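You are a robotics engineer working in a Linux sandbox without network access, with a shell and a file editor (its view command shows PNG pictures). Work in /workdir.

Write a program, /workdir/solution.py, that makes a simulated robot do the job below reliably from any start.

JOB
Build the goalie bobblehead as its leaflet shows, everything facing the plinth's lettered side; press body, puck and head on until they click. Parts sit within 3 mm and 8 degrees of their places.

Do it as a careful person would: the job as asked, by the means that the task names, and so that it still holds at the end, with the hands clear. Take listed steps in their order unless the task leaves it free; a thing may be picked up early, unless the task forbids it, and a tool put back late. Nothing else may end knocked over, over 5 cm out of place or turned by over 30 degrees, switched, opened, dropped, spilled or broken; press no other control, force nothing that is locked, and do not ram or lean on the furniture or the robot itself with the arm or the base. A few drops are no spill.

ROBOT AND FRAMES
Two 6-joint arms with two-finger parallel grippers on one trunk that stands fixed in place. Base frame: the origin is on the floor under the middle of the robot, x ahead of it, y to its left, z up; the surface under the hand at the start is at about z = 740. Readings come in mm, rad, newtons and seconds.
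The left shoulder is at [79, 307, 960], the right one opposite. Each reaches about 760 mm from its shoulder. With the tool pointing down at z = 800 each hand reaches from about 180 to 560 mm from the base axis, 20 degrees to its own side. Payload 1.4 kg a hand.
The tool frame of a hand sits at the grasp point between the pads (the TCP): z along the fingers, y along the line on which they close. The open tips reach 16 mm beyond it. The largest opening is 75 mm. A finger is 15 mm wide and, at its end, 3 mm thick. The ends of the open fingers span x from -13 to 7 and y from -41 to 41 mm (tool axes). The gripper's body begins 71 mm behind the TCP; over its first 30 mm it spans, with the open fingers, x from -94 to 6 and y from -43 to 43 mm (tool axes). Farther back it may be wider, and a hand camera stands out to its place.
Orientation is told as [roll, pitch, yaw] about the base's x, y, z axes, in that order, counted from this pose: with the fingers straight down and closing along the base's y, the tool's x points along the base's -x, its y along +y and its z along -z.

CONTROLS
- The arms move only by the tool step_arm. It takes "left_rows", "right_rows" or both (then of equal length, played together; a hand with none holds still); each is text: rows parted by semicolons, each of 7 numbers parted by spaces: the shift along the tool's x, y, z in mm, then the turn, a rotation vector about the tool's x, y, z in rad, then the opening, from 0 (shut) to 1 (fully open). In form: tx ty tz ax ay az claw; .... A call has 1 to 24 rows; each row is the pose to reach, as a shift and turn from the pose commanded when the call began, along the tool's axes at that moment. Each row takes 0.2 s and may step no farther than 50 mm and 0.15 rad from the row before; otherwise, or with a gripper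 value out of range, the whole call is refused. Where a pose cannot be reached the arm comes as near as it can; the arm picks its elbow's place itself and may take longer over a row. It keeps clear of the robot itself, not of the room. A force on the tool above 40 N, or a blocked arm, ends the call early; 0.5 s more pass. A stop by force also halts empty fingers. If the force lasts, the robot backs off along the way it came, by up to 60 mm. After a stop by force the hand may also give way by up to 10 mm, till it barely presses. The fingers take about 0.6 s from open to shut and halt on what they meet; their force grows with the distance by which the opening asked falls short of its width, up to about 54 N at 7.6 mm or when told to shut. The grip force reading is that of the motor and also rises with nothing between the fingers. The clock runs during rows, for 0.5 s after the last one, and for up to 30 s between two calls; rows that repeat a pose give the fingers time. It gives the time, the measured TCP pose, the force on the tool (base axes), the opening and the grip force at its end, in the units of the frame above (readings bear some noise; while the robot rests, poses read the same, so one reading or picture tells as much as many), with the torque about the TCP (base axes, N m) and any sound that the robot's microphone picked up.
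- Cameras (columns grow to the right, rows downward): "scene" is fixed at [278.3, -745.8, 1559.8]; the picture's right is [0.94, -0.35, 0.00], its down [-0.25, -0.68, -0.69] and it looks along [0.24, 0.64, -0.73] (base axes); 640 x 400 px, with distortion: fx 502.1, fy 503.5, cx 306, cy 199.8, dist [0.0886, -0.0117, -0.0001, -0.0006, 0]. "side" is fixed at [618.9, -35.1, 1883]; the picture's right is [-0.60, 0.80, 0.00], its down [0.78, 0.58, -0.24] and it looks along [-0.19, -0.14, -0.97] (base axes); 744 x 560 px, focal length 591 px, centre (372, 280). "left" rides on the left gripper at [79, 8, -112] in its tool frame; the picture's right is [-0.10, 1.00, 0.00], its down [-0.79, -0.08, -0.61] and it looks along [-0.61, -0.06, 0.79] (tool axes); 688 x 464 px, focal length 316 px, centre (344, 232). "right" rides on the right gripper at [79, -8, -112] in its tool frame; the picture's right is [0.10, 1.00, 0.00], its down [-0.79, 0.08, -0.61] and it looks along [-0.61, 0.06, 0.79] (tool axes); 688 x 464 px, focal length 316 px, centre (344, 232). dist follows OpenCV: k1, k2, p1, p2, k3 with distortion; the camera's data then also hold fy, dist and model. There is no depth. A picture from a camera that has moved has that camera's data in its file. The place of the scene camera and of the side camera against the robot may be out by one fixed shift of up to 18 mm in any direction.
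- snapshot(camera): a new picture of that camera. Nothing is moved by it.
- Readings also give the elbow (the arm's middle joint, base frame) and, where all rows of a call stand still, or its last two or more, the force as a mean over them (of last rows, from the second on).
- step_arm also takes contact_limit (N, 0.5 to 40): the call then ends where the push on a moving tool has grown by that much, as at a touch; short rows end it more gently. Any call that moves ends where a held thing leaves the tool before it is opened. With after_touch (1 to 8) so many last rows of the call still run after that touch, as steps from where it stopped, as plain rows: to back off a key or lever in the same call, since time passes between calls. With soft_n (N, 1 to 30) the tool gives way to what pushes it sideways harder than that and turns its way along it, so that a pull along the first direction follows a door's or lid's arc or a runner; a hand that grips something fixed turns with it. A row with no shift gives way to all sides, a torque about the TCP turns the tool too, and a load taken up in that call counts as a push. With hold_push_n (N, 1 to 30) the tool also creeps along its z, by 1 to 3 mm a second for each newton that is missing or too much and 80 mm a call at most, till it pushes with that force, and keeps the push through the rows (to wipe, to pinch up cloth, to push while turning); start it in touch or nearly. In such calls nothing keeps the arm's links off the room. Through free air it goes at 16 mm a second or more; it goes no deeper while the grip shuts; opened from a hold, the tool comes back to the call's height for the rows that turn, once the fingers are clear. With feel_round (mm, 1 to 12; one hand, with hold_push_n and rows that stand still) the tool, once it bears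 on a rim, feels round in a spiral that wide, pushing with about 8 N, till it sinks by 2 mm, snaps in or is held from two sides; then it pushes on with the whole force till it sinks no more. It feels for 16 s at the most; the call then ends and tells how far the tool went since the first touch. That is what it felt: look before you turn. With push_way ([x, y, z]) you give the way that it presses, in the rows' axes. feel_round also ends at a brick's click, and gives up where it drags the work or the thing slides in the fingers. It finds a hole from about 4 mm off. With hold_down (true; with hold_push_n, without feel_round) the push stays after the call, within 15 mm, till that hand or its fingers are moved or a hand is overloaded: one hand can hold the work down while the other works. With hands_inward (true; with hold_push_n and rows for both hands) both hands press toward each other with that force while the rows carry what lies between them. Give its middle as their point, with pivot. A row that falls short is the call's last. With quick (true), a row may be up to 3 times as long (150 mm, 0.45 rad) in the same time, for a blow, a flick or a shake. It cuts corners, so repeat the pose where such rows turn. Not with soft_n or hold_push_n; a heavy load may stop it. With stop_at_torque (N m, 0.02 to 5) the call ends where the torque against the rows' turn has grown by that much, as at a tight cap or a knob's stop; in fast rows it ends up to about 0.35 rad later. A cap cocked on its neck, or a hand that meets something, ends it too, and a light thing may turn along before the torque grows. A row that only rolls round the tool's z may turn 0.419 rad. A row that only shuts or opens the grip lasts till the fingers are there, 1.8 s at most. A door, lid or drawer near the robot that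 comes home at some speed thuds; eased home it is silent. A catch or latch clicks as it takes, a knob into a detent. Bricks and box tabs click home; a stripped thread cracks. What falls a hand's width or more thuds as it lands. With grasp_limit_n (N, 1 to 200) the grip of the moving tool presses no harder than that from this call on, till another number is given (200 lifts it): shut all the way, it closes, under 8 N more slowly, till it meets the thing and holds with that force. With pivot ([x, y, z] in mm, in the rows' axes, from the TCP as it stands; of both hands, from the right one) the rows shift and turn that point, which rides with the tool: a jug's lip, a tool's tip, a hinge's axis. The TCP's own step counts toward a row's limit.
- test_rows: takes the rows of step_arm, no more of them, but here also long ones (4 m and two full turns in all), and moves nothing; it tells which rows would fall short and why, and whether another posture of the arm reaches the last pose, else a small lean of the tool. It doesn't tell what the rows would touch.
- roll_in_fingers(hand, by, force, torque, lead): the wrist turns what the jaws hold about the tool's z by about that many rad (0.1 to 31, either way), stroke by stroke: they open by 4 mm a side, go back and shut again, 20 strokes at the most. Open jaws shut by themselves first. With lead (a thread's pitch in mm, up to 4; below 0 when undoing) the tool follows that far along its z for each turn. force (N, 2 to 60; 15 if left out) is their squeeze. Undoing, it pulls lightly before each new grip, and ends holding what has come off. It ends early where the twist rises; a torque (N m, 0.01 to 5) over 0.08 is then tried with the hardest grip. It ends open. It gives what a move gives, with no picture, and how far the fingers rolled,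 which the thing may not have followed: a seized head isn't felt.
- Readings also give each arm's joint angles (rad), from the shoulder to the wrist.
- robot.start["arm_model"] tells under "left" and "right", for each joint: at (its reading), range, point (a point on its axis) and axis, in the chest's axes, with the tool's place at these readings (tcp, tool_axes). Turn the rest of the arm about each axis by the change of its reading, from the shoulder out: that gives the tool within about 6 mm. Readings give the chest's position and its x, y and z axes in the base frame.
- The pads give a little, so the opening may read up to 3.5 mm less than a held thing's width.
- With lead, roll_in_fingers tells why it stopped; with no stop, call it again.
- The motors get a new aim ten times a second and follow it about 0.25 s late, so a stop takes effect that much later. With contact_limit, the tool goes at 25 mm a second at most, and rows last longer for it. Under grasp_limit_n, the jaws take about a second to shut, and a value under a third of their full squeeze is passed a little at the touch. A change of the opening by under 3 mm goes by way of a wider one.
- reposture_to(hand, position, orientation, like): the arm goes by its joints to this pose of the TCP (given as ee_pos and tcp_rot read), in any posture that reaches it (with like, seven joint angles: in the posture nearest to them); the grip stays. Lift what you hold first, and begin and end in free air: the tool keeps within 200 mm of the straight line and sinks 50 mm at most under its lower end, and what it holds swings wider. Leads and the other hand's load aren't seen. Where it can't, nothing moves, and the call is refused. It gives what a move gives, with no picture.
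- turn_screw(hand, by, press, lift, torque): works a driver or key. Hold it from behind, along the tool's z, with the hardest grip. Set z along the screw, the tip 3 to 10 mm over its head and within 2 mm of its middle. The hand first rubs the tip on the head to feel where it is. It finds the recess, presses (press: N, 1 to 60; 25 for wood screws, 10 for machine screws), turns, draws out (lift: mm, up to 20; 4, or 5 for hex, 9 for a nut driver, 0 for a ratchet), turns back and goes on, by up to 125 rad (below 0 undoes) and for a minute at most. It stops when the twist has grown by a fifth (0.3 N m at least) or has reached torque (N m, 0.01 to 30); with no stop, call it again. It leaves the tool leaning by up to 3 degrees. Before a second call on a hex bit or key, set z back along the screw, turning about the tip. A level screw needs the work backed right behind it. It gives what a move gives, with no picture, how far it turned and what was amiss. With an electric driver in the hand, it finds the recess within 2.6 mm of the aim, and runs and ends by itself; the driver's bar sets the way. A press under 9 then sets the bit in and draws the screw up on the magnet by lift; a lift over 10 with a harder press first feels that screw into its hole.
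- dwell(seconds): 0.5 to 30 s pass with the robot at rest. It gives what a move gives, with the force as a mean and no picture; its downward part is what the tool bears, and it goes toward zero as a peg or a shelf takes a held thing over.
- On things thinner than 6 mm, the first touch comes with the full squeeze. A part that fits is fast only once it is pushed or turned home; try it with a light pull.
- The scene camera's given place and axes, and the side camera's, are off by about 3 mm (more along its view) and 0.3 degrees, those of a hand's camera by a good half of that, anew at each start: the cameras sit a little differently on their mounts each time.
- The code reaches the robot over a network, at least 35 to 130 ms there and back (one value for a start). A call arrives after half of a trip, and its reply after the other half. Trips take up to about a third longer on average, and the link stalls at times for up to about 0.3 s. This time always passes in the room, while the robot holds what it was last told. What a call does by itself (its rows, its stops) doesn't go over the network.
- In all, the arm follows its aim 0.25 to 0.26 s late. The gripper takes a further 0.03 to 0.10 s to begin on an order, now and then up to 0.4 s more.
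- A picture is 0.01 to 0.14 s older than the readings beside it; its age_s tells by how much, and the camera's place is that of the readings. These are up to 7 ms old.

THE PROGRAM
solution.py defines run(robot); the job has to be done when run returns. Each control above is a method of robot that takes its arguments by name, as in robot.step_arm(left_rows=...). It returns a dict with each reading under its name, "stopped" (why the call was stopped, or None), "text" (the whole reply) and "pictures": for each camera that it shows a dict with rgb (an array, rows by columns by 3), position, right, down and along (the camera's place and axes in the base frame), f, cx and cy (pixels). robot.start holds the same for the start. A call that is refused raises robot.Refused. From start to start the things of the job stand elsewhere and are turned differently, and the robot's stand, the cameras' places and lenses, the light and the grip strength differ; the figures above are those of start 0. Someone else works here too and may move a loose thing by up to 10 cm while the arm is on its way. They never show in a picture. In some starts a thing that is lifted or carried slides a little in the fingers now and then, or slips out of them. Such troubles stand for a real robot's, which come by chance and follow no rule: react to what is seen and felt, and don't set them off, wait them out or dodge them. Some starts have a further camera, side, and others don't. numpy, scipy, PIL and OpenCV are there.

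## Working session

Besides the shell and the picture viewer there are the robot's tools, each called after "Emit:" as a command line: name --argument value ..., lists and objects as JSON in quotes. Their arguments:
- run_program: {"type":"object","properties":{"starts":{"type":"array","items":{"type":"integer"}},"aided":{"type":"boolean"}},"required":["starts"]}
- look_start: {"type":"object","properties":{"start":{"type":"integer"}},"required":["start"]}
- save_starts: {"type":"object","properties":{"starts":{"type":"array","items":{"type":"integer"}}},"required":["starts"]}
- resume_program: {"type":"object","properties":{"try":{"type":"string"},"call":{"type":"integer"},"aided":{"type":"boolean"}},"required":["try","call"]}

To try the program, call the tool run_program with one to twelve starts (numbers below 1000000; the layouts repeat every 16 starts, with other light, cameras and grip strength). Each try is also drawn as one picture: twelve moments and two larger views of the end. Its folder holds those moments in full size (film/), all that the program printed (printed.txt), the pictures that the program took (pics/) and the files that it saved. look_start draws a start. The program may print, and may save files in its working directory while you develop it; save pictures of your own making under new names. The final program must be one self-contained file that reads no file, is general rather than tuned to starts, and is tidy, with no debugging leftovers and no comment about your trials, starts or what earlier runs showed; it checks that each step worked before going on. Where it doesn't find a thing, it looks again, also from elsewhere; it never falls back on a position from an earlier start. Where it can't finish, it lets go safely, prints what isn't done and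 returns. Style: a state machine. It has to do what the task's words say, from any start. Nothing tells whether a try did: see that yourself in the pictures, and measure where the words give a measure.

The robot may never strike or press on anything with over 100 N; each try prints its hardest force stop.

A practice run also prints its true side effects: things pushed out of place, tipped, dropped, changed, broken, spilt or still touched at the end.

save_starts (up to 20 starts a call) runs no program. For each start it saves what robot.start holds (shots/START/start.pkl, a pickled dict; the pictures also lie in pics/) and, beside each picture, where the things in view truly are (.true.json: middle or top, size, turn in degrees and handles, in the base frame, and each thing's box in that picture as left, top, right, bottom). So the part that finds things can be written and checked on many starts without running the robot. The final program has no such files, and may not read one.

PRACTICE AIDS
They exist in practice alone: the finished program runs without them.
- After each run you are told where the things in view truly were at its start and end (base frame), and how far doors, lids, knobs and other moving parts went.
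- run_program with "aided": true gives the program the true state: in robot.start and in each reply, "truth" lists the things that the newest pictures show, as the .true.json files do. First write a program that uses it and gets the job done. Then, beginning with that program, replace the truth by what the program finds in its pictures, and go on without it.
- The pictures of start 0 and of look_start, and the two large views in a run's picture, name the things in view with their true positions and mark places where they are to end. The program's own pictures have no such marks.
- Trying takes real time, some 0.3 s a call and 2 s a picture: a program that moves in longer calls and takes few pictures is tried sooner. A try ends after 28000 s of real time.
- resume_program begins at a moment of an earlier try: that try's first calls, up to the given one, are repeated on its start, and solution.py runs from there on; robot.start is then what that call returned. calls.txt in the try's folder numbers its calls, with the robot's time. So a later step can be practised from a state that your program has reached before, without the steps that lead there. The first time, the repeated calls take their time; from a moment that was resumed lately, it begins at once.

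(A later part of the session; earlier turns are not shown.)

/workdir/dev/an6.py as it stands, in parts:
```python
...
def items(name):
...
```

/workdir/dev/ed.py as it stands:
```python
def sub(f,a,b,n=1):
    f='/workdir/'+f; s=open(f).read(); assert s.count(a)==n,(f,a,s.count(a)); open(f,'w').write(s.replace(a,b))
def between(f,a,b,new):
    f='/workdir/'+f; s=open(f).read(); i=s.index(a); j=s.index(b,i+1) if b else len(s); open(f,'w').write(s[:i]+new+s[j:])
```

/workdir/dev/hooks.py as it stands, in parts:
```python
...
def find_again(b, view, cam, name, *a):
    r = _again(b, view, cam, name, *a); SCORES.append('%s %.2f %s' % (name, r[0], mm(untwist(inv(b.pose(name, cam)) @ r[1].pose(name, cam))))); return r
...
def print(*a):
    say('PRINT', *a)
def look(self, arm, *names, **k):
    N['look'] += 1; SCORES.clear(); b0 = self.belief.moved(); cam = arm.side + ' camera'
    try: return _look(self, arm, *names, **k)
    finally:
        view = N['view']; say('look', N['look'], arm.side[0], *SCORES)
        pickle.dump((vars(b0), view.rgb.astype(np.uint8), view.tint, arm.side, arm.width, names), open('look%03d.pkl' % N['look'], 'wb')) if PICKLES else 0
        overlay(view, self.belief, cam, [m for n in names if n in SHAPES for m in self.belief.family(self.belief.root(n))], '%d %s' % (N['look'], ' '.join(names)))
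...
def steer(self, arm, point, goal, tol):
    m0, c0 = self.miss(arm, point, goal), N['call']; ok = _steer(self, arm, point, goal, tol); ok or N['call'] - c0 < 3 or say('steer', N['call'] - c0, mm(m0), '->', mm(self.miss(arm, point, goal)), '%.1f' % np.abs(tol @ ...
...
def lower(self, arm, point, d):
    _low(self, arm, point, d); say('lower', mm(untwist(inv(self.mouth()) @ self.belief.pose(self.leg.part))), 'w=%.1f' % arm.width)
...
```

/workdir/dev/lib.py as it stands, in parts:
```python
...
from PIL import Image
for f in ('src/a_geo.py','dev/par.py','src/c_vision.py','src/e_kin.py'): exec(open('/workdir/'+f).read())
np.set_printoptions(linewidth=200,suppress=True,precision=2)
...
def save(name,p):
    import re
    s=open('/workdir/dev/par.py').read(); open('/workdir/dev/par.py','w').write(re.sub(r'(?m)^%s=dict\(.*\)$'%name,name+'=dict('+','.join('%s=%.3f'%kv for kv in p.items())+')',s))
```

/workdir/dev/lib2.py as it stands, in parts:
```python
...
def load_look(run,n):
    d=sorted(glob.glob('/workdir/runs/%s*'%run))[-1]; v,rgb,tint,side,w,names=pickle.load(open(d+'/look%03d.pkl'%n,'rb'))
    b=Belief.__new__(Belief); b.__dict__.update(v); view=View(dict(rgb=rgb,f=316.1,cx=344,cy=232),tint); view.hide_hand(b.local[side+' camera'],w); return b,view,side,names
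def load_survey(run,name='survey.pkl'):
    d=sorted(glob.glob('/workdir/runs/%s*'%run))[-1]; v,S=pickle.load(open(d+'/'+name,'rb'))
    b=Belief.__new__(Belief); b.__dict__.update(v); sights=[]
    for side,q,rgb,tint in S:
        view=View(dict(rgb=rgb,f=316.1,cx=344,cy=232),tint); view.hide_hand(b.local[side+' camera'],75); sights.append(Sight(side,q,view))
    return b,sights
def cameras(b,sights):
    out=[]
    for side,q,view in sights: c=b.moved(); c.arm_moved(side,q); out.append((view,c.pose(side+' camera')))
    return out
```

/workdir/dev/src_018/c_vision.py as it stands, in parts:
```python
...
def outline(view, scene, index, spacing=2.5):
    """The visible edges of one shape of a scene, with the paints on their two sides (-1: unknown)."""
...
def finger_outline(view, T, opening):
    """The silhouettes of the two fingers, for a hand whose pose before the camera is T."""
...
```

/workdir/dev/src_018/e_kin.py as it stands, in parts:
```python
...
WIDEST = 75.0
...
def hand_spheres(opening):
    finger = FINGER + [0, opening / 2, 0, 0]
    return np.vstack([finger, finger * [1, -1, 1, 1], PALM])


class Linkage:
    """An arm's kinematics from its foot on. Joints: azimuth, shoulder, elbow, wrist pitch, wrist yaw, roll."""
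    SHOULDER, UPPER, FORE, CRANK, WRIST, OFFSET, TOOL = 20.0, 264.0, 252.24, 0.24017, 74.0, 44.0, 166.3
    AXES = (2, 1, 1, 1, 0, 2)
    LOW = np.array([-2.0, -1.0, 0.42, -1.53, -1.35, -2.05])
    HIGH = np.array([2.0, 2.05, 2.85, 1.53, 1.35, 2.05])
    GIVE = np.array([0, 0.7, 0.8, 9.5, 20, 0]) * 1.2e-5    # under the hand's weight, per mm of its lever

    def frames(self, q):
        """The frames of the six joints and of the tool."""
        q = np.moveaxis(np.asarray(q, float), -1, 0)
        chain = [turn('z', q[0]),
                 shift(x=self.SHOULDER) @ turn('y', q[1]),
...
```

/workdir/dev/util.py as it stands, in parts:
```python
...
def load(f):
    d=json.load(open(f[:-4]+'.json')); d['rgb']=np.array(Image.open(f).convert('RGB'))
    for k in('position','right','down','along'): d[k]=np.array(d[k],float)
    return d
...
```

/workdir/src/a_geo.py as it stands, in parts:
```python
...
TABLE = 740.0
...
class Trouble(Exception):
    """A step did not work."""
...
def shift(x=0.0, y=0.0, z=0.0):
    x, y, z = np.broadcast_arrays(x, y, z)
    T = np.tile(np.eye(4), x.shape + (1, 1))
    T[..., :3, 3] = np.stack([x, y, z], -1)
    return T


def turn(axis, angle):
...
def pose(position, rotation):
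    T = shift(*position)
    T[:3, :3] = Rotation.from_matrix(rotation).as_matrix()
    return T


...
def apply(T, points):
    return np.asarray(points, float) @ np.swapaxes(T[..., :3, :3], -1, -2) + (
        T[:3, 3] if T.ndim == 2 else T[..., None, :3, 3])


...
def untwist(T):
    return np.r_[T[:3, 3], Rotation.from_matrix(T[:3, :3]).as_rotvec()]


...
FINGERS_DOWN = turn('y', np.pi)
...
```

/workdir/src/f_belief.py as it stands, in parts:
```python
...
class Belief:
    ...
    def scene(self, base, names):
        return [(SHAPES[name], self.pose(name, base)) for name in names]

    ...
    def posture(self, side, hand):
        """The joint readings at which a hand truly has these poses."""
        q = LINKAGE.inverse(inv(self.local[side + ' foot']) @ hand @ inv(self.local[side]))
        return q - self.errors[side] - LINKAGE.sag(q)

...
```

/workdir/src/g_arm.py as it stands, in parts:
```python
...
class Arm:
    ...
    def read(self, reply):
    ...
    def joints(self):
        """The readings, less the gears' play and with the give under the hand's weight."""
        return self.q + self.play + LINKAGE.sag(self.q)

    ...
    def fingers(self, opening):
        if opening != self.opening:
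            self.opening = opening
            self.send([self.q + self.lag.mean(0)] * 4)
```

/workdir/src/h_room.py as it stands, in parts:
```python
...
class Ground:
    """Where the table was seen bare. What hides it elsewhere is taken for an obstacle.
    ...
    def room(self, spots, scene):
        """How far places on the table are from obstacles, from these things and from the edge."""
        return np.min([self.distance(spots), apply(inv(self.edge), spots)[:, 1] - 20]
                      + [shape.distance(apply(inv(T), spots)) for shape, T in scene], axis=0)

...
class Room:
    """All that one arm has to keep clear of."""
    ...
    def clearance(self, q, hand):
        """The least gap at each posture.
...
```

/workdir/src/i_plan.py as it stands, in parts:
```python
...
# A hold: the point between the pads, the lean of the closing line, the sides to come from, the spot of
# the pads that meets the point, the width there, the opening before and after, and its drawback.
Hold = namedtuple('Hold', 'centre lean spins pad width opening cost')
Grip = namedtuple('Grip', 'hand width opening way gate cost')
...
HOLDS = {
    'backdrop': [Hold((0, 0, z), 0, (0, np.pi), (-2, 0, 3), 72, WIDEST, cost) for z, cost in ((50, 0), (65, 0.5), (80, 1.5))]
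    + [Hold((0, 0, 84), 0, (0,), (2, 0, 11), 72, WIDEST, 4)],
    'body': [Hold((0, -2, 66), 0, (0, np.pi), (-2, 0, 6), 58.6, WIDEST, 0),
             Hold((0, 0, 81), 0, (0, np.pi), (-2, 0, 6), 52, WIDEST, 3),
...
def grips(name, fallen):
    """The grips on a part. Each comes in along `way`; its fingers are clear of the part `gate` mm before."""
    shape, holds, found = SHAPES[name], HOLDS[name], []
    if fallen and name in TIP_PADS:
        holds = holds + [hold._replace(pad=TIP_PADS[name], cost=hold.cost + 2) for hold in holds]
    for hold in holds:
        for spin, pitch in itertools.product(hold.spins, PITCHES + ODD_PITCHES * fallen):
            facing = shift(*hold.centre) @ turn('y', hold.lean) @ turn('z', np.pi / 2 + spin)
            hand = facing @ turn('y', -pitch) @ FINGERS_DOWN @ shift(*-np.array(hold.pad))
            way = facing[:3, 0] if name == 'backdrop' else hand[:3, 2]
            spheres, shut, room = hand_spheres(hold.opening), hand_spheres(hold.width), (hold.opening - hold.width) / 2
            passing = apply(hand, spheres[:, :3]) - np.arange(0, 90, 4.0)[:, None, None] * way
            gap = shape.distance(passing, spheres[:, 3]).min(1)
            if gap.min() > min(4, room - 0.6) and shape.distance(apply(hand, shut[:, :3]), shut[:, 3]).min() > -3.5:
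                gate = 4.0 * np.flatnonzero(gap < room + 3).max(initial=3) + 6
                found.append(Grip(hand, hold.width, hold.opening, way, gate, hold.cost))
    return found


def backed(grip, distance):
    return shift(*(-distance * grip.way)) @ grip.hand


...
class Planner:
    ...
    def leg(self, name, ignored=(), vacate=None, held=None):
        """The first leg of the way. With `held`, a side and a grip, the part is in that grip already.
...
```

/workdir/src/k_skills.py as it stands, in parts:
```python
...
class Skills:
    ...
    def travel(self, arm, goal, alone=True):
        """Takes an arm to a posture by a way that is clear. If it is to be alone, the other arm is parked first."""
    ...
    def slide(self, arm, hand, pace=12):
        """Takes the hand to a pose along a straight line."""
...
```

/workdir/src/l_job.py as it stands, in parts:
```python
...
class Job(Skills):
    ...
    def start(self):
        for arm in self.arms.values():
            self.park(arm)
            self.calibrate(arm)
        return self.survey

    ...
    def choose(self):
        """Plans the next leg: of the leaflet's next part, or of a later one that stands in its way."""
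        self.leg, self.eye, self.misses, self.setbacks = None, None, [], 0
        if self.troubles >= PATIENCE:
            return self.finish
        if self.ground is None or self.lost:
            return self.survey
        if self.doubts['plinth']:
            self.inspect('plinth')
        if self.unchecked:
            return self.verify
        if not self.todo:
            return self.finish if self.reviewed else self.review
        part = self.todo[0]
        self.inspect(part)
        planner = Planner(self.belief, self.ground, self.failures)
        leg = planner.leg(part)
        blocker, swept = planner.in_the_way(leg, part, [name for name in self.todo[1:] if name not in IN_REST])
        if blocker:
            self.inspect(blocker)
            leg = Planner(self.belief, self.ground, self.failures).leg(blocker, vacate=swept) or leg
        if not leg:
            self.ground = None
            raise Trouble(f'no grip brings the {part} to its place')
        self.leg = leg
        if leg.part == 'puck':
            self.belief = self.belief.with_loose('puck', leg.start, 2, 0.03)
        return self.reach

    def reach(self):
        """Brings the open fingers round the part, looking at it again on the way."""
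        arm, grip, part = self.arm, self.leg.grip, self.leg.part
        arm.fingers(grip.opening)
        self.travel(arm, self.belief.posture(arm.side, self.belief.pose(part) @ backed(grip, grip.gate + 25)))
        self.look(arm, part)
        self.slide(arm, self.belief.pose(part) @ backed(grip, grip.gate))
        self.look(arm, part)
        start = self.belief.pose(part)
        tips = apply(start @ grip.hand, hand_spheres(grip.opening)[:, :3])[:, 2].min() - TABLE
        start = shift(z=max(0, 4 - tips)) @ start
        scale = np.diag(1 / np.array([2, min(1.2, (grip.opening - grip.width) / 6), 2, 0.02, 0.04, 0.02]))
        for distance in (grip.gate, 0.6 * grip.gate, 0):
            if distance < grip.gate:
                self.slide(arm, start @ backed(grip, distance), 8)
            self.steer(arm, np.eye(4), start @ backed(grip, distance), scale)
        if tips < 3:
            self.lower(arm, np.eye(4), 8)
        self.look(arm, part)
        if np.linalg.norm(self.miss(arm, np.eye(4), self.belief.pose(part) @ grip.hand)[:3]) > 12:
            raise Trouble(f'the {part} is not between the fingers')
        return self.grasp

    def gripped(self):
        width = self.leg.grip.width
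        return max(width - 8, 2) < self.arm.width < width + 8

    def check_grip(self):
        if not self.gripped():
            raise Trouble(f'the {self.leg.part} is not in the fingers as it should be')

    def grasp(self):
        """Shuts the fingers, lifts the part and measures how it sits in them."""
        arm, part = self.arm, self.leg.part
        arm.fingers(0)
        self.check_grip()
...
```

```bash
cd /workdir && cat dev/looks.py dev/opts.py dev/dry.py dev/lib2.py dev/ed.py; python3 dev/looks.py 020_start47 14 15 16 17 18; ls runs/020_start47/pics | sed -n 1,40p; sed -n 52,72p runs/020_start47/calls.txt | cut -c1-200
```

```text
import sys,glob,cv2,numpy as np
d=sorted(glob.glob('/workdir/runs/%s*'%sys.argv[1]))[-1]; ns=[]
for a in sys.argv[2:]:
    lo,*hi=map(int,a.split('-')); ns+=range(lo,(hi or [lo])[0]+1)
ims=[i for i in(cv2.imread(d+'/look%03d.jpg'%n) for n in ns) if i is not None]; n=len(ims); cols=min(n,3 if n<=6 else 4 if n<=12 else 6); s=480 if n<=6 else 380 if n<=12 else 270
W=np.zeros((s*((n+cols-1)//cols),s*cols,3),np.uint8)
for j,i in enumerate(ims): W[j//cols*s:j//cols*s+s,j%cols*s:j%cols*s+s]=cv2.resize(i,(s,s),interpolation=cv2.INTER_AREA)
cv2.imwrite('/tmp/looks.png',W)
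exec(open('/workdir/dev/lib2.py').read())
run,n,name=sys.argv[1],int(sys.argv[2]),sys.argv[3]
b,view,side,names=load_look(run,n); _,sights=load_survey(run); g=Ground(b,cameras(b,sights)); P=Planner(b,g,[])
S=SEATS[name]; poses=np.array([b.pose(name),b.pose(S.base)@S.pose]); print(poses[:,:3,3],np.degrees(heading(poses)))
for side in SIDES:
    room=Room(b,g,side,[name],parked=True)
    for grip in grips(name,False):
        q=b.posture(side,poses@grip.hand); m=LINKAGE.margin(q)
        if m[0]<-.1 and m[1]<0.07 or (len(sys.argv)>4 and m[0]<-.1): continue
        out=[]
        for T in poses:
            hands=[T@backed(grip,d) for d in np.linspace(0,grip.gate+25,4)]; Q=b.posture(side,np.array(hands+[shift(z=z)@hands[0] for z in(15,35)]))
            uv=view.project(apply(inv(shift(z=20)@hands[0]@b.local[side+' camera']),T[:3,3]+12*UP))
            out.append('m%.2f/%.2f gap%.0f v%.0f'%(LINKAGE.margin(Q[0]),LINKAGE.margin(Q).min(),room.clearance(Q,hand_spheres(grip.opening)).min(),uv[1]))
        print(side,'z%.0f p%.2f'%(grip.hand[2,3],pitch_of(grip.hand)),out,P.effort(name,side,grip,poses),q[0])
exec(open('/workdir/dev/lib2.py').read())
for run in sys.argv[1:]:
    b,sights=load_survey(run); s=int(run.split('start')[1])%16; W=layout(s)
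    if s==0: W['plinth']=stand(605,-100,-np.pi/2)
    for n,T in W.items(): b.put(n,'world',T,doubt(1,1,.01,.01))
    g=Ground(b,cameras(b,sights)); out=[]; t0=time.time(); todo=list(SEATS)
    for k in SIDES: b.arm_moved(k,PARK[k])
    for _ in range(14):
        if not todo: break
        n=todo[0]; P=Planner(b,g,[]); leg=P.leg(n); blk,sw=P.in_the_way(leg,n,[m for m in todo[1:] if m not in IN_REST])
        if blk: leg=P.leg(blk,vacate=sw) or leg
        if not leg: out.append('FAIL '+n); b.put(n,SEATS[n].base,SEATS[n].pose,doubt(1,1,.01,.01)); todo.pop(0); continue
        H=leg.grip.hand; end=b.pose(leg.seat.base)@leg.seat.pose; fin=leg.seat.base!='world'
        out.append('%s:%s z%.0f p%.2f c%.0f'%(leg.part[:4],leg.side[0],H[2,3],pitch_of(H),leg.cost)+('' if fin else '>(%.0f,%.0f)'%tuple(end[:2,3])))
        b.put(leg.part,leg.seat.base,leg.seat.pose,doubt(1,1,.01,.01))
        if fin: todo.pop(0)
    print(s,'%.0fs'%(time.time()-t0),'|'.join(out),flush=True)
import sys,pickle,json,glob,os,time
from PIL import Image
for f in sorted(glob.glob('/workdir/src/*.py')): exec(compile(open(f).read(),f,'exec'))
np.set_printoptions(linewidth=200,suppress=True,precision=2)
_s=open('/workdir/dev/lib.py').read(); exec(_s[_s.index('def tile'):_s.index('def coarse')])
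def truth_poses(things):
    W={}
    for t in things:
        for w,n,off,dy in(('bobblehead plinth','plinth',(0,0),0),('goalie body','body',(0,5.5),0),('bear head','head',(0,2),-90),('backdrop board','backdrop',(0,0),0),('goalie stick','stick',(5.5,0),0),('tiny puck','puck',(0,0),0)):
            if w in t['name']: W[n]=shift(*t['centre'][:2],t['foot_top_z'][0])@turn('z',np.radians(t['yaw']+dy))@shift(*off)
    return W
def layout(s):
    W=truth_poses([t for f in glob.glob(f'/workdir/shots/{s}/pics/*.true.json') for t in json.load(open(f))['things']])
    W.setdefault('plinth',stand(605,-150,-np.pi/2)); W['rest']=W['backdrop']@inv(IN_REST['backdrop'].pose); return W
class Fake:
    def __init__(s,n): s.start=pickle.load(open(f'/workdir/shots/{n}/start.pkl','rb'))
def load_look(run,n):
    d=sorted(glob.glob('/workdir/runs/%s*'%run))[-1]; v,rgb,tint,side,w,names=pickle.load(open(d+'/look%03d.pkl'%n,'rb'))
    b=Belief.__new__(Belief); b.__dict__.update(v); view=View(dict(rgb=rgb,f=316.1,cx=344,cy=232),tint); view.hide_hand(b.local[side+' camera'],w); return b,view,side,names
def load_survey(run,name='survey.pkl'):
    d=sorted(glob.glob('/workdir/runs/%s*'%run))[-1]; v,S=pickle.load(open(d+'/'+name,'rb'))
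    b=Belief.__new__(Belief); b.__dict__.update(v); sights=[]
    for side,q,rgb,tint in S:
        view=View(dict(rgb=rgb,f=316.1,cx=344,cy=232),tint); view.hide_hand(b.local[side+' camera'],75); sights.append(Sight(side,q,view))
    return b,sights
def cameras(b,sights):
    out=[]
    for side,q,view in sights: c=b.moved(); c.arm_moved(side,q); out.append((view,c.pose(side+' camera')))
    return out
def sub(f,a,b,n=1):
    f='/workdir/'+f; s=open(f).read(); assert s.count(a)==n,(f,a,s.count(a)); open(f,'w').write(s.replace(a,b))
def between(f,a,b,new):
    f='/workdir/'+f; s=open(f).read(); i=s.index(a); j=s.index(b,i+1) if b else len(s); open(f,'w').write(s[:i]+new+s[j:])
000_left.json
000_left.png
000_right.json
000_right.png
000_scene.json
000_scene.png
000_side.json
000_side.png
002_left.json
002_left.png
005_right.json
005_right.png
007_left.json
007_left.png
009_left.json
009_left.png
012_left.json
012_left.png
016_right.json
016_right.png
018_right.json
018_right.png
021_right.json
021_right.png
026_left.json
026_left.png
032_right.json
032_right.png
035_right.json
035_right.png
038_right.json
038_right.png
040_right.json
040_right.png
050_right.json
050_right.png
053_right.json
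053_right.png
056_right.json
056_right.png
52 142.1 s snapshot
53 148.7 s step_arm
54 148.8 s snapshot
55 152.2 s step_arm
56 152.2 s snapshot
57 154.9 s step_arm
58 156.0 s step_arm
59 157.2 s step_arm
60 158.8 s step_arm
61 159.9 s step_arm
62 161.1 s step_arm
63 162.8 s step_arm
64 164.0 s step_arm
65 165.1 s step_arm
66 166.3 s step_arm
67 166.3 s snapshot
68 169.3 s step_arm
69 170.7 s step_arm
70 173.2 s step_arm
71 178.4 s step_arm
72 178.4 s snapshot
```

View /tmp/looks.png

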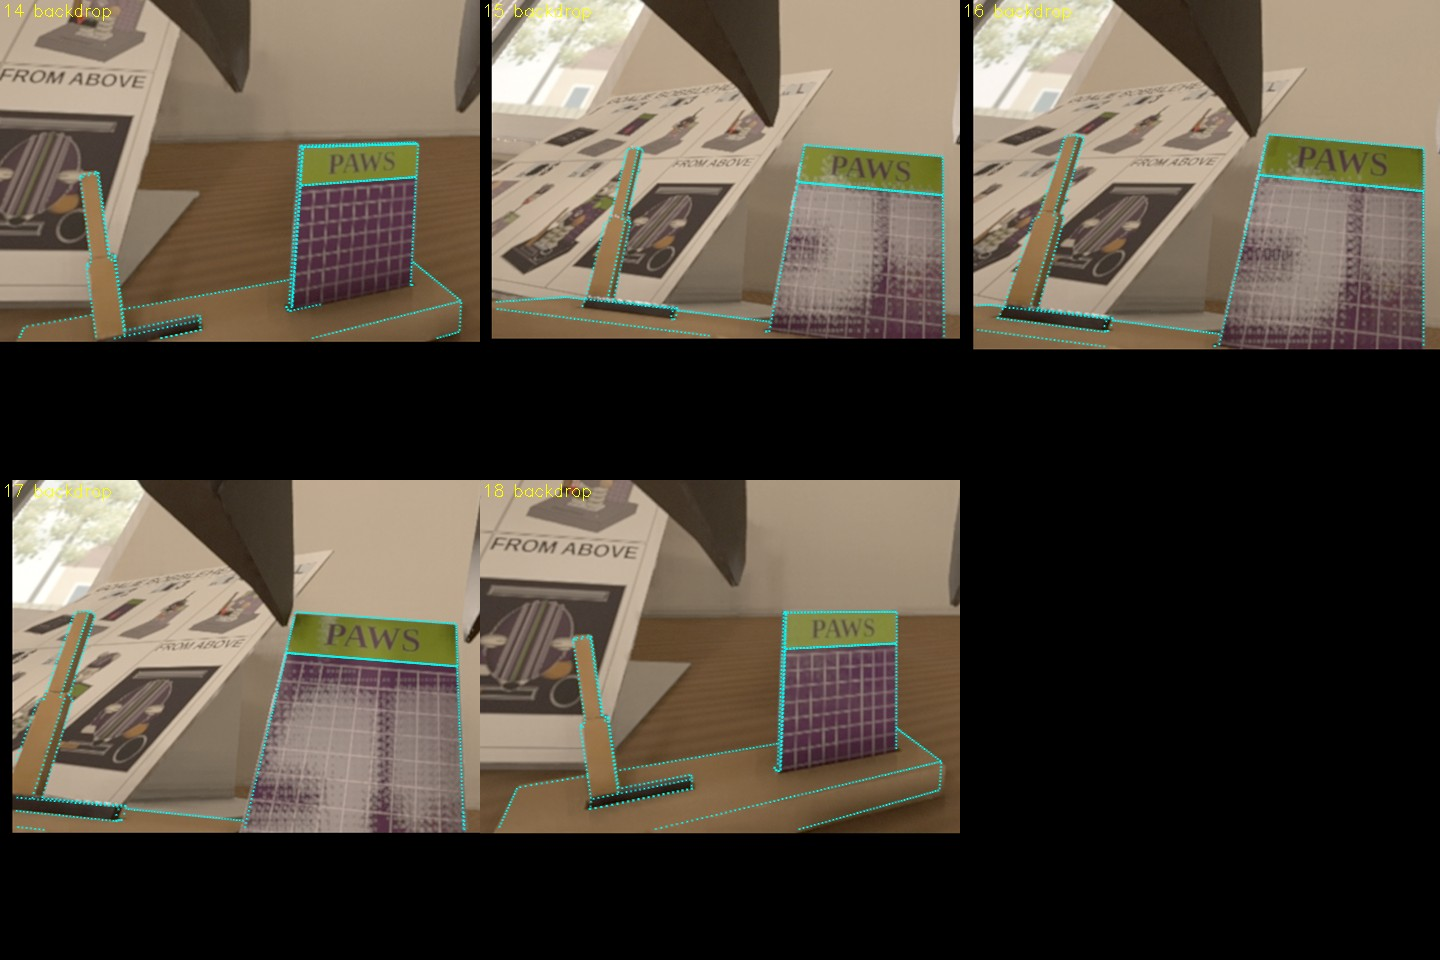

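```bash
cd /workdir && python3 - <<'E'
exec(open('/workdir/dev/lib2.py').read())
for f in glob.glob('/workdir/shots/15/pics/*scene.true.json'):
    for t in json.load(open(f))['things']: print({k:v for k,v in t.items() if k not in('box',)})
s=pickle.load(open('/workdir/shots/15/start.pkl','rb')); print(s['arm_model']['right']['range'], s['arm_model']['right']['at'])
ims=[]
for n in (16,17):
    b,view,side,names=load_look('020_start47',n)
    sc,b=find_again(b,view,'right camera','rest'); sc,b=find_again(b,view,'right camera','backdrop')
    print(n, untwist(b.pose('right','backdrop'))[:3], b.joints['right'], np.degrees(untwist(b.local['backdrop'])[3:]))
    im=(255*(view.rgb/255)**.6).astype(np.uint8); Z=4
    im=cv2.resize(im,None,fx=Z,fy=Z,interpolation=cv2.INTER_CUBIC)
    for u in np.vstack([finger_outline(view,b.pose('right','right camera'),75).uv, outline(view,b.scene('right camera',['backdrop']),0).uv]): cv2.circle(im,tuple(((u+.5)*Z).astype(int)),1,(0,255,255),-1)
    ims.append(im[Z*150:Z*270,Z*230:Z*490][::-1,::-1])
Image.fromarray(np.vstack(ims)).save('/tmp/a.png')
E
```

```text
{'name': 'backdrop board', 'centre': [751.0, -23.0, 791.0], 'size': [72.0, 4.0, 90.0], 'yaw': -45.0, 'tilt': 0, 'foot_top_z': [746.0, 836.0]}
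{'name': 'goalie stick', 'centre': [678.0, 51.0, 787.0], 'size': [51.0, 4.0, 80.0], 'yaw': -45.0, 'tilt': 0, 'foot_top_z': [747.0, 827.0]}
{'name': 'goalie body', 'centre': [363.0, 151.0, 786.0], 'size': [64.0, 35.0, 93.0], 'yaw': 24.0, 'tilt': 0, 'foot_top_z': [740.0, 833.0]}
{'name': 'tiny puck', 'centre': [442.0, 127.0, 745.0], 'size': [18.0, 18.0, 10.0], 'yaw': -152.0, 'tilt': 0, 'foot_top_z': [740.0, 750.0]}
{'name': 'polar bear head', 'centre': [519.0, 35.0, 772.0], 'size': [53.0, 56.0, 64.0], 'yaw': -93.0, 'tilt': 0, 'foot_top_z': [740.0, 804.0]}
{'name': 'neck spring', 'centre': [361.0, 156.0, 855.0], 'moves': 'turns', 'axis': [0.91, 0.41, 0.0], 'pivot': [361.0, 156.0, 876.0], 'now': -0.0, 'shut_open': [0.0, 10.0]}
{'name': 'bobblehead plinth', 'centre': [499.0, 216.0, 752.0], 'size': [96.0, 86.0, 24.0], 'yaw': -45.0, 'tilt': 0, 'foot_top_z': [740.0, 764.0]}
{'name': 'yellow button cap', 'centre': [255.0, 424.0, 749.0], 'size': [40.0, 40.0, 18.0], 'yaw': -45.0, 'tilt': 0, 'foot_top_z': [740.0, 758.0]}
{'name': 'battery cover', 'centre': [325.0, 467.0, 758.0], 'size': [77.0, 47.0, 37.0], 'yaw': -45.0, 'tilt': 0, 'foot_top_z': [740.0, 777.0]}
{'name': 'blue battery', 'centre': [207.0, 472.0, 765.0], 'size': [26.0, 26.0, 50.0], 'yaw': -45.0, 'tilt': 0, 'foot_top_z': [740.0, 790.0]}
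{'name': 'blue battery', 'centre': [253.0, 518.0, 765.0], 'size': [26.0, 26.0, 50.0], 'yaw': -45.0, 'tilt': 0, 'foot_top_z': [740.0, 790.0]}
[[-2.58309, 3.01942], [-1.53589, 2.05949], [0.0, 0.0], [0.03491, 3.05433], [-1.53589, 1.53589], [0.03491, 3.10669], [-2.05949, 2.05949]] [0.76498, 0.28676, 0.0, 1.3844, 1.46643, 1.58371, 0.75014]
16 [  1.33 -29.07  90.74] [ 0.25  1.36  0.86 -0.45 -0.55 -0.09] [-0.37  0.11 -0.  ]
17 [  0.69 -18.44  88.37] [ 0.26  1.48  0.62 -0.32 -0.54 -0.07] [-2.39 -0.02 -1.19]
```

View /tmp/a.png

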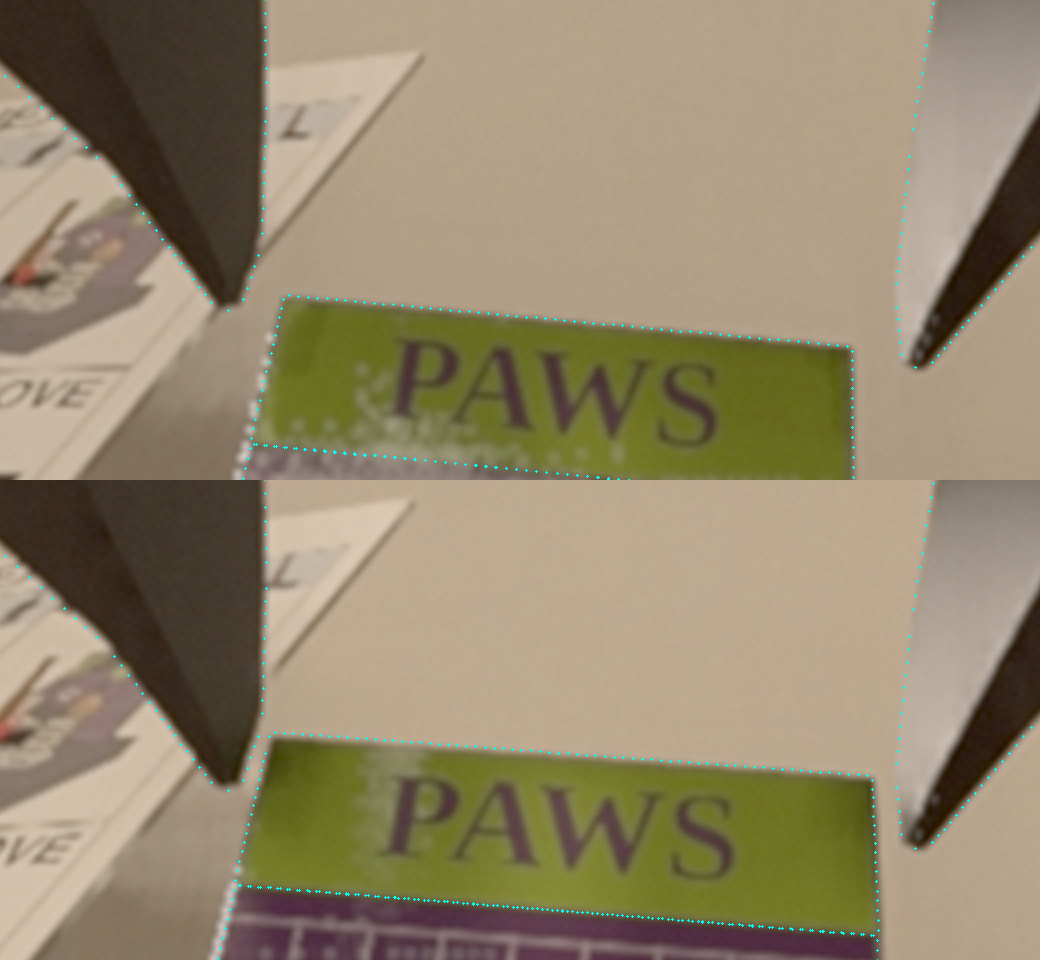

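```bash
cd /workdir && for d in runs/019* runs/020*; do echo $d; awk '/== reach.*backdrop/{p=1} p&&/steer|look|== reach/{print} /shut/{if(p)exit}' $d/log.txt | sed 's/  */ /g; s/\[ /[/g; s/ \]/]/g' | tail -2 | cut -c1-150; done
python3 - <<'E'
exec(open('/workdir/dev/lib2.py').read())
b,view,side,names=load_look('020_start47',16); _,sights=load_survey('020_start47'); g=Ground(b,cameras(b,sights)); room=Room(b,g,'right',['backdrop'],parked=True)
T=b.pose('backdrop')
for z in (84,):
  for skew in (0,-.1,-.2,-.3):
    for pitch in (1.1,1.2,1.28,1.35,1.42):
        pad=(2,0,11-36*abs(np.sin(skew)))
        hand=shift(0,0,z)@turn('z',np.pi/2+skew)@turn('y',-pitch)@FINGERS_DOWN@shift(*-np.array(pad))
        spare=[d for d in range(-30,40) if b.posture('right',T@shift(y=d)@hand)[2]>.42]
        q=b.posture('right',T@hand)
        print('skew',skew,'p',pitch,'spare',max(spare),'gap %.0f'%room.clearance(q[None],hand_spheres(75))[0],end=' | ')
    print()
E
```

```text
runs/019_start12
[26] look 9 rest 0.74 [0.2 -0.5 0.1 0.2 -0. 0.1] backdrop 0.87 [0. -0.1 0. -0. 0. -0.]
[33] look 10 rest 0.58 [0.1 0.1 0.3 0. 0. 0.] backdrop 0.81 [0.3 -0.9 1.1 -6.9 -0. -0.]
runs/019_start13
[27] look 9 rest 0.70 [0.8 1.1 -0.1 0.2 0. -0.3] backdrop 0.86 [0. -0.1 -0. -0.1 -0. 0.]
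[33] look 10 rest 0.66 [0.1 1.6 1.1 0.2 0.1 -0.1] backdrop 0.82 [0. 0. -0. -0. 0. -0.]
runs/019_start14
[25] look 9 rest 0.68 [-0.3 -0. 0.3 -0. -0. 0.1] backdrop 0.86 [0. -0. 0. -0. -0. -0.]
[32] look 10 rest 0.52 [-0.7 0.5 0.4 0. 0.1 0.1] backdrop 0.84 [0.5 -0.3 0.2 -8.4 0.2 0.2]
runs/019_start15
[96] steer 3 [2.9 2. 1.6 -0.1 0.3 0.] -> [-0.5 0.2 0.8 0.7 0. 0.2] 0.6
[99] look 24 rest 0.82 [0.2 -0.2 1. -0. -0. 0.1] backdrop 0.92 [0. 0. 0. -0. -0. -0.]
runs/020_start18
[70] steer 9 [2. 2.3 1.7 -0.2 0.5 0.] -> [-2.2 -0.2 -1.3 0.3 0.7 -0.4] 1.1
[71] look 17 r rest 0.66 [-1.7 1.4 0.1 -0. 0.2 -0.] backdrop 0.88 [-0.1 -0.5 0.8 -6.8 -0.1 -0.1]
runs/020_start19
[30] steer 3 [-0.3 -1.3 0.3 -0. 0.2 0.1] -> [-0.4 0.2 0.2 -0.5 0.2 0.1] 0.5
[33] look 10 r rest 0.57 [0.6 0.3 -0.6 0.1 -0. -0.1] backdrop 0.85 [0.1 0.9 0.2 7.6 -0.1 0.1]
runs/020_start32
[25] look 9 r rest 0.65 [-0.4 -0. 0.3 -0.1 -0.1 0.1] backdrop 0.82 [0. -0.1 0. 0. 0. -0.]
[33] look 10 r rest 0.47 [-0.2 0.2 0.4 0.1 0.2 0.] backdrop 0.78 [0.7 -0. 0.8 -6.9 -0.1 0.1]
runs/020_start47
[66] steer 3 [2.8 2.8 0.8 -0.3 0.3 0.1] -> [0.8 0.2 1.1 0.3 0.2 -0.6] 0.6
[67] look 17 r rest 0.67 [-0.6 2.6 -0.7 -0.4 0.1 1.9] backdrop 0.80 [0.1 -1.1 0.2 -2. -0.1 -1.3]Traceback (most recent call last):
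  File "<stdin>", line 11, in <module>
ValueError: max() iterable argument is empty
```

```bash
cd /workdir && python3 - <<'E'
exec(open('/workdir/dev/lib2.py').read())
b,view,side,names=load_look('020_start47',16); _,sights=load_survey('020_start47'); g=Ground(b,cameras(b,sights)); room=Room(b,g,'right',['backdrop'],parked=True)
T=b.pose('backdrop')
for z in (84,):
  for skew in (0,-.1,-.2,-.3):
    for pitch in (1.1,1.2,1.28,1.35,1.42):
        pad=(2,0,11-36*abs(np.sin(skew)))
        hand=shift(0,0,z)@turn('z',np.pi/2+skew)@turn('y',-pitch)@FINGERS_DOWN@shift(*-np.array(pad))
        spare=[d for d in range(-60,40) if b.posture('right',T@shift(y=d)@hand)[2]>.42]
        q=b.posture('right',T@hand)
        print('skew',skew,'p',pitch,'spare',max(spare),'gap %.0f'%room.clearance(q[None],hand_spheres(75))[0],end=' | ')
    print()
E
```

```text
skew 0 p 1.1 spare -33 gap 35 | skew 0 p 1.2 spare -16 gap 36 | skew 0 p 1.28 spare -5 gap 27 | skew 0 p 1.35 spare 2 gap 16 | skew 0 p 1.42 spare 8 gap 6 | 
skew -0.1 p 1.1 spare -29 gap 36 | skew -0.1 p 1.2 spare -12 gap 35 | skew -0.1 p 1.28 spare -1 gap 26 | skew -0.1 p 1.35 spare 7 gap 15 | skew -0.1 p 1.42 spare 12 gap 6 | 
skew -0.2 p 1.1 spare -26 gap 37 | skew -0.2 p 1.2 spare -10 gap 35 | skew -0.2 p 1.28 spare 1 gap 25 | skew -0.2 p 1.35 spare 8 gap 15 | skew -0.2 p 1.42 spare 14 gap 5 | 
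skew -0.3 p 1.1 spare -26 gap 35 | skew -0.3 p 1.2 spare -10 gap 35 | skew -0.3 p 1.28 spare 0 gap 24 | skew -0.3 p 1.35 spare 8 gap 14 | skew -0.3 p 1.42 spare 13 gap 4 | 
```

```bash
cd /workdir && python3 - <<'E'
exec(open('dev/ed.py').read())
sub('src/i_plan.py',"""# the pads that meets the point, the width there, the opening before and after, and its drawback.
Hold = namedtuple('Hold', 'centre lean spins pad width opening cost')""","""# the pads that meets the point, the width there, the opening before and after, its drawback, and the
# slope on which the hand comes in, if not along its fingers.
Hold = namedtuple('Hold', 'centre lean spins pad width opening cost slope', defaults=[None])""")
sub('src/i_plan.py',"""    'backdrop': [Hold((0, 0, z), 0, (0, np.pi), (-2, 0, 3), 72, WIDEST, cost) for z, cost in ((50, 0), (65, 0.5), (80, 1.5))]
    + [Hold((0, 0, 84), 0, (0,), (2, 0, 11), 72, WIDEST, 4)],
""","""    'backdrop': [Hold((0, 0, 50), 0, (0, np.pi), (-2, 0, 3), 72, WIDEST, 0, 0),
                 Hold((0, 0, 65), 0, (0, np.pi), (-2, 0, 3), 72, WIDEST, 0.5, 0),
                 Hold((0, 0, 80), 0, (0, np.pi), (-2, 0, 3), 72, WIDEST, 1.5, 0),
                 Hold((0, 0, 84), 0, (0,), (2, 0, 10), 72, WIDEST, 4, np.pi / 2),
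                 Hold((0, 0, 84), 0, (-0.1, 0.1), (2, 0, 8), 72, WIDEST, 7, np.pi / 2)],
""")
sub('src/i_plan.py',"way = facing[:3, 0] if name == 'backdrop' else hand[:3, 2]","way = hand[:3, 2] if hold.slope is None else (facing @ turn('y', hold.slope))[:3, 0]")
sub('src/e_kin.py',"-1.0, 0.42, -1.53","-1.0, 0.36, -1.53")
between('src/l_job.py',"    def reach(self):","    def gripped(self):",'''    def reach(self):
        """Brings the open fingers round the part, looking at it again on the way."""
        arm, grip, part = self.arm, self.leg.grip, self.leg.part
        scale = np.diag(1 / np.array([2, min(1.2, (grip.opening - grip.width) / 6), 2, 0.02, 0.04, 0.02]))

        def tips():
            return apply(self.belief.pose(part) @ grip.hand, hand_spheres(grip.opening)[:, :3])[:, 2].min() - TABLE

        def goal(distance):
            return shift(z=max(0, 4 - tips())) @ self.belief.pose(part) @ backed(grip, distance)

        def astray():
            self.look(arm, part)
            return np.linalg.norm(self.miss(arm, np.eye(4), goal(0))[:3])

        arm.fingers(grip.opening)
        self.travel(arm, self.belief.posture(arm.side, goal(grip.gate + 25)))
        self.look(arm, part)
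        self.slide(arm, goal(grip.gate))
        self.look(arm, part)
        self.steer(arm, np.eye(4), goal(grip.gate), scale)
        for distance in (0.6 * grip.gate, 0):
            self.slide(arm, goal(distance), 8)
            self.steer(arm, np.eye(4), goal(distance), scale)
        miss = astray()
        if 4 < miss < 16:
            self.steer(arm, np.eye(4), goal(0), scale)
            miss = astray()
        if miss > 10:
            raise Trouble(f'the {part} is not between the fingers')
        if tips() < 3:
            self.lower(arm, np.eye(4), 8)
        return self.grasp

''')
sub('src/l_job.py',"""            self.ground = None
            raise Trouble(f'no grip""","""            self.ground, self.troubles = None, self.troubles + 3
            raise Trouble(f'no grip""")
E
grep -n "PATIENCE" src/*.py; python3 dev/opts.py 020_start47 16 backdrop 1 | cut -c1-150;  python3 dev/dry.py 020_start47 019_start15 020_start18; ./build.sh hooks
```

```text
src/l_job.py:6:PATIENCE = 24    # so many steps may fail before the job is given up
src/l_job.py:44:                state = self.recover if self.troubles < PATIENCE + 3 else self.finish
src/l_job.py:128:        if self.troubles >= PATIENCE:
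src/l_job.py:395:        if self.troubles >= PATIENCE or self.lost or not self.gripped() or self.setbacks > 5:
[[756.05 -27.89 746.26]
 [536.48 235.61 746.  ]] [-45.37 -45.74]
right z63 p1.42 ['m-0.02/-0.02 gap-18 v14', 'm0.73/0.66 gap-19 v14'] [inf inf] [ 0.27  1.66  0.34 -0.24 -0.53 -0.08]
right z78 p1.42 ['m0.06/0.06 gap-3 v-46', 'm0.75/0.69 gap-4 v-46'] [ inf 3.59] [ 0.27  1.59  0.42 -0.26 -0.53 -0.08]
right z88 p1.35 ['m0.11/0.11 gap16 v-70', 'm0.77/0.77 gap15 v-70'] [7.28 4.44] [ 0.27  1.51  0.47 -0.15 -0.53 -0.12]
right z87 p1.42 ['m0.24/0.24 gap6 v-78', 'm0.81/0.81 gap5 v-78'] [6.04 4.83] [ 0.26  1.49  0.6  -0.33 -0.54 -0.08]
right z88 p1.28 ['m0.06/0.01 gap26 v-62', 'm0.66/0.65 gap25 v-62'] [ inf 5.65] [ 0.3   1.51  0.42 -0.04 -0.39 -0.11]
right z88 p1.35 ['m0.24/0.24 gap16 v-71', 'm0.73/0.73 gap14 v-71'] [7.02 5.97] [ 0.29  1.45  0.6  -0.24 -0.4  -0.09]
right z87 p1.42 ['m0.34/0.34 gap6 v-79', 'm0.77/0.77 gap4 v-79'] [6.88 6.35] [ 0.29  1.44  0.7  -0.39 -0.41 -0.06]
15 6s body:r z70 p0.55 c25>(320,200)|back:r z88 p1.35 c43|body:l z70 p0.55 c12|stic:r z39 p1.00 c18|head:l z46 p0.40 c24>(360,240)|puck:l z20 p0.70 c23|head:l z46 p0.40 c12
15 4s body:r z70 p0.55 c25>(320,200)|back:r z88 p1.35 c43|body:l z70 p0.55 c12|stic:r z39 p1.00 c18|head:l z46 p0.40 c24>(360,240)|puck:l z20 p0.70 c23|head:l z46 p0.40 c12
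2 3s head:r z46 p0.40 c24>(440,-40)|back:r z65 p1.00 c16|body:l z69 p0.70 c26>(360,40)|body:l z70 p0.55 c13|stic:r z80 p0.70 c18|puck:r z20 p0.70 c22|head:l z46 p0.40 c12
2124 solution.py
```

```bash
cd /workdir && grep -n "def astray" -A4 solution.py && grep -c "development hooks" solution.py && ls runs | tail -4
```

```text
1736:        def astray():
1737-            self.look(arm, part)
1738-            return np.linalg.norm(self.miss(arm, np.eye(4), goal(0))[:3])
1739-
1740-        arm.fingers(grip.opening)
1
020_start18
020_start19
020_start32
020_start47
```

Emit:
run_program --starts '[63,17]'

```text
start 63: the program ran to its end; ended at 453 s after 175 calls; force stops 0; side effects: none; picture: runs/021_start63/film.png
truly, at the start (base frame, mm): backdrop board middle [751.0, -23.0, 791.0], turned -45.0 degrees; goalie stick middle [678.0, 51.0, 787.0], turned -45.0 degrees; goalie body middle [363.0, 151.0, 786.0], turned 24.0 degrees; tiny puck middle [442.0, 127.0, 745.0], turned -152.0 degrees; polar bear head middle [519.0, 35.0, 772.0], turned -93.0 degrees; neck spring middle [361.0, 156.0, 855.0], turned to -0.0 degrees (shut 0.0, open 10.0); bobblehead plinth middle [499.0, 216.0, 752.0], turned -45.0 degrees; yellow button cap middle [255.0, 424.0, 749.0], turned -45.0 degrees; battery cover middle [325.0, 467.0, 758.0], turned -45.0 degrees; goalie bobblehead leaflet middle [701.0, 333.0, 873.0], turned -64.0 degrees; thumb nut middle [163.0, 516.0, 747.0], turned -45.0 degrees; thumb nut middle [209.0, 562.0, 747.0], turned -45.0 degrees
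truly, at the end (base frame, mm): backdrop board middle [565.0, 108.0, 742.0], turned -34.0 degrees; goalie stick middle [676.0, 50.0, 787.0], turned -46.0 degrees; goalie body middle [303.0, 195.0, 786.0], turned -46.0 degrees; tiny puck middle [442.0, 127.0, 745.0], turned -152.0 degrees; polar bear head middle [518.0, 23.0, 772.0], turned -95.0 degrees; mini ginger ale can middle [309.0, -500.0, 784.0], turned -135.0 degrees; blue battery middle [207.0, 472.0, 765.0], turned -45.0 degrees; blue battery middle [253.0, 518.0, 765.0], turned -45.0 degrees; battery cover middle [325.0, 467.0, 758.0], turned -45.0 degrees; yellow button cap middle [255.0, 424.0, 749.0], turned -45.0 degrees; small cherry jar middle [380.0, -429.0, 773.0], turned -135.0 degrees; neck spring middle [307.0, 199.0, 855.0], turned to -0.1 degrees (shut 0.0, open 10.0); thumb nut middle [163.0, 516.0, 747.0], turned -45.0 degrees; small juice box middle [373.0, -564.0, 782.0], turned -135.0 degrees; thumb nut middle [209.0, 562.0, 747.0], turned -45.0 degrees; small sage tin middle [443.0, -493.0, 768.0], turned -135.0 degrees
truly, parts that move: neck spring turns from 0 (shut) to 10 (open) degrees: -0 at the start, -0.1 to 0.1 on the way, -0.1 at the end

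start 17: the program ran to its end; ended at 443 s after 224 calls; force stops 0; side effects: none; picture: runs/021_start17/film.png
truly, at the start (base frame, mm): backdrop board middle [477.0, -394.0, 791.0], turned -84.0 degrees; goalie stick middle [466.0, -292.0, 787.0], turned -84.0 degrees; goalie body middle [326.0, -311.0, 786.0], turned 169.0 degrees; tiny puck middle [475.0, -49.0, 745.0], turned -39.0 degrees; polar bear head middle [419.0, -519.0, 772.0], turned 25.0 degrees; neck spring middle [325.0, -317.0, 855.0], turned to -0.0 degrees (shut 0.0, open 10.0); bobblehead plinth middle [455.0, -150.0, 752.0], turned -90.0 degrees; slotted rest middle [472.0, -347.0, 748.0], turned -84.0 degrees; yellow button cap middle [430.0, 170.0, 749.0], turned -90.0 degrees; battery cover middle [510.0, 150.0, 758.0], turned -90.0 degrees; blue battery middle [430.0, 238.0, 765.0], turned -90.0 degrees; blue battery middle [495.0, 238.0, 765.0], turned -90.0 degrees; thumb nut middle [430.0, 300.0, 747.0], turned -90.0 degrees; goalie bobblehead leaflet middle [683.0, -322.0, 873.0], turned -98.0 degrees; small cherry jar middle [-85.0, -522.0, 773.0], turned 180.0 degrees
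truly, at the end (base frame, mm): backdrop board middle [488.0, -151.0, 791.0], turned -90.0 degrees; goalie stick middle [423.0, -139.0, 789.0], turned -90.0 degrees; goalie body middle [449.0, -150.0, 798.0], turned -90.0 degrees; tiny puck middle [425.0, -183.0, 763.0], turned 5.0 degrees; polar bear head middle [453.0, -150.0, 883.0], turned 1.0 degrees; thumb nut middle [430.0, 300.0, 747.0], turned -90.0 degrees; goal light base middle [470.0, 487.0, 769.0], turned -90.0 degrees; slotted rest middle [471.0, -347.0, 748.0], turned -84.0 degrees; neck spring middle [455.0, -150.0, 866.0], turned to 1.0 degrees (shut 0.0, open 10.0); blue battery middle [430.0, 238.0, 765.0], turned -90.0 degrees; thumb nut middle [495.0, 300.0, 747.0], turned -90.0 degrees; blue battery middle [495.0, 238.0, 765.0], turned -90.0 degrees; small cherry jar middle [-85.0, -522.0, 773.0], turned 180.0 degrees; yellow button cap middle [430.0, 170.0, 749.0], turned -90.0 degrees; bulb rest middle [435.0, 685.0, 749.0], turned -90.0 degrees; bobblehead plinth middle [454.0, -150.0, 752.0], turned -90.0 degrees
truly, parts that move: neck spring turns from 0 (shut) to 10 (open) degrees: -0 at the start, -2.1 to 1.1 on the way, 1 at the end
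```

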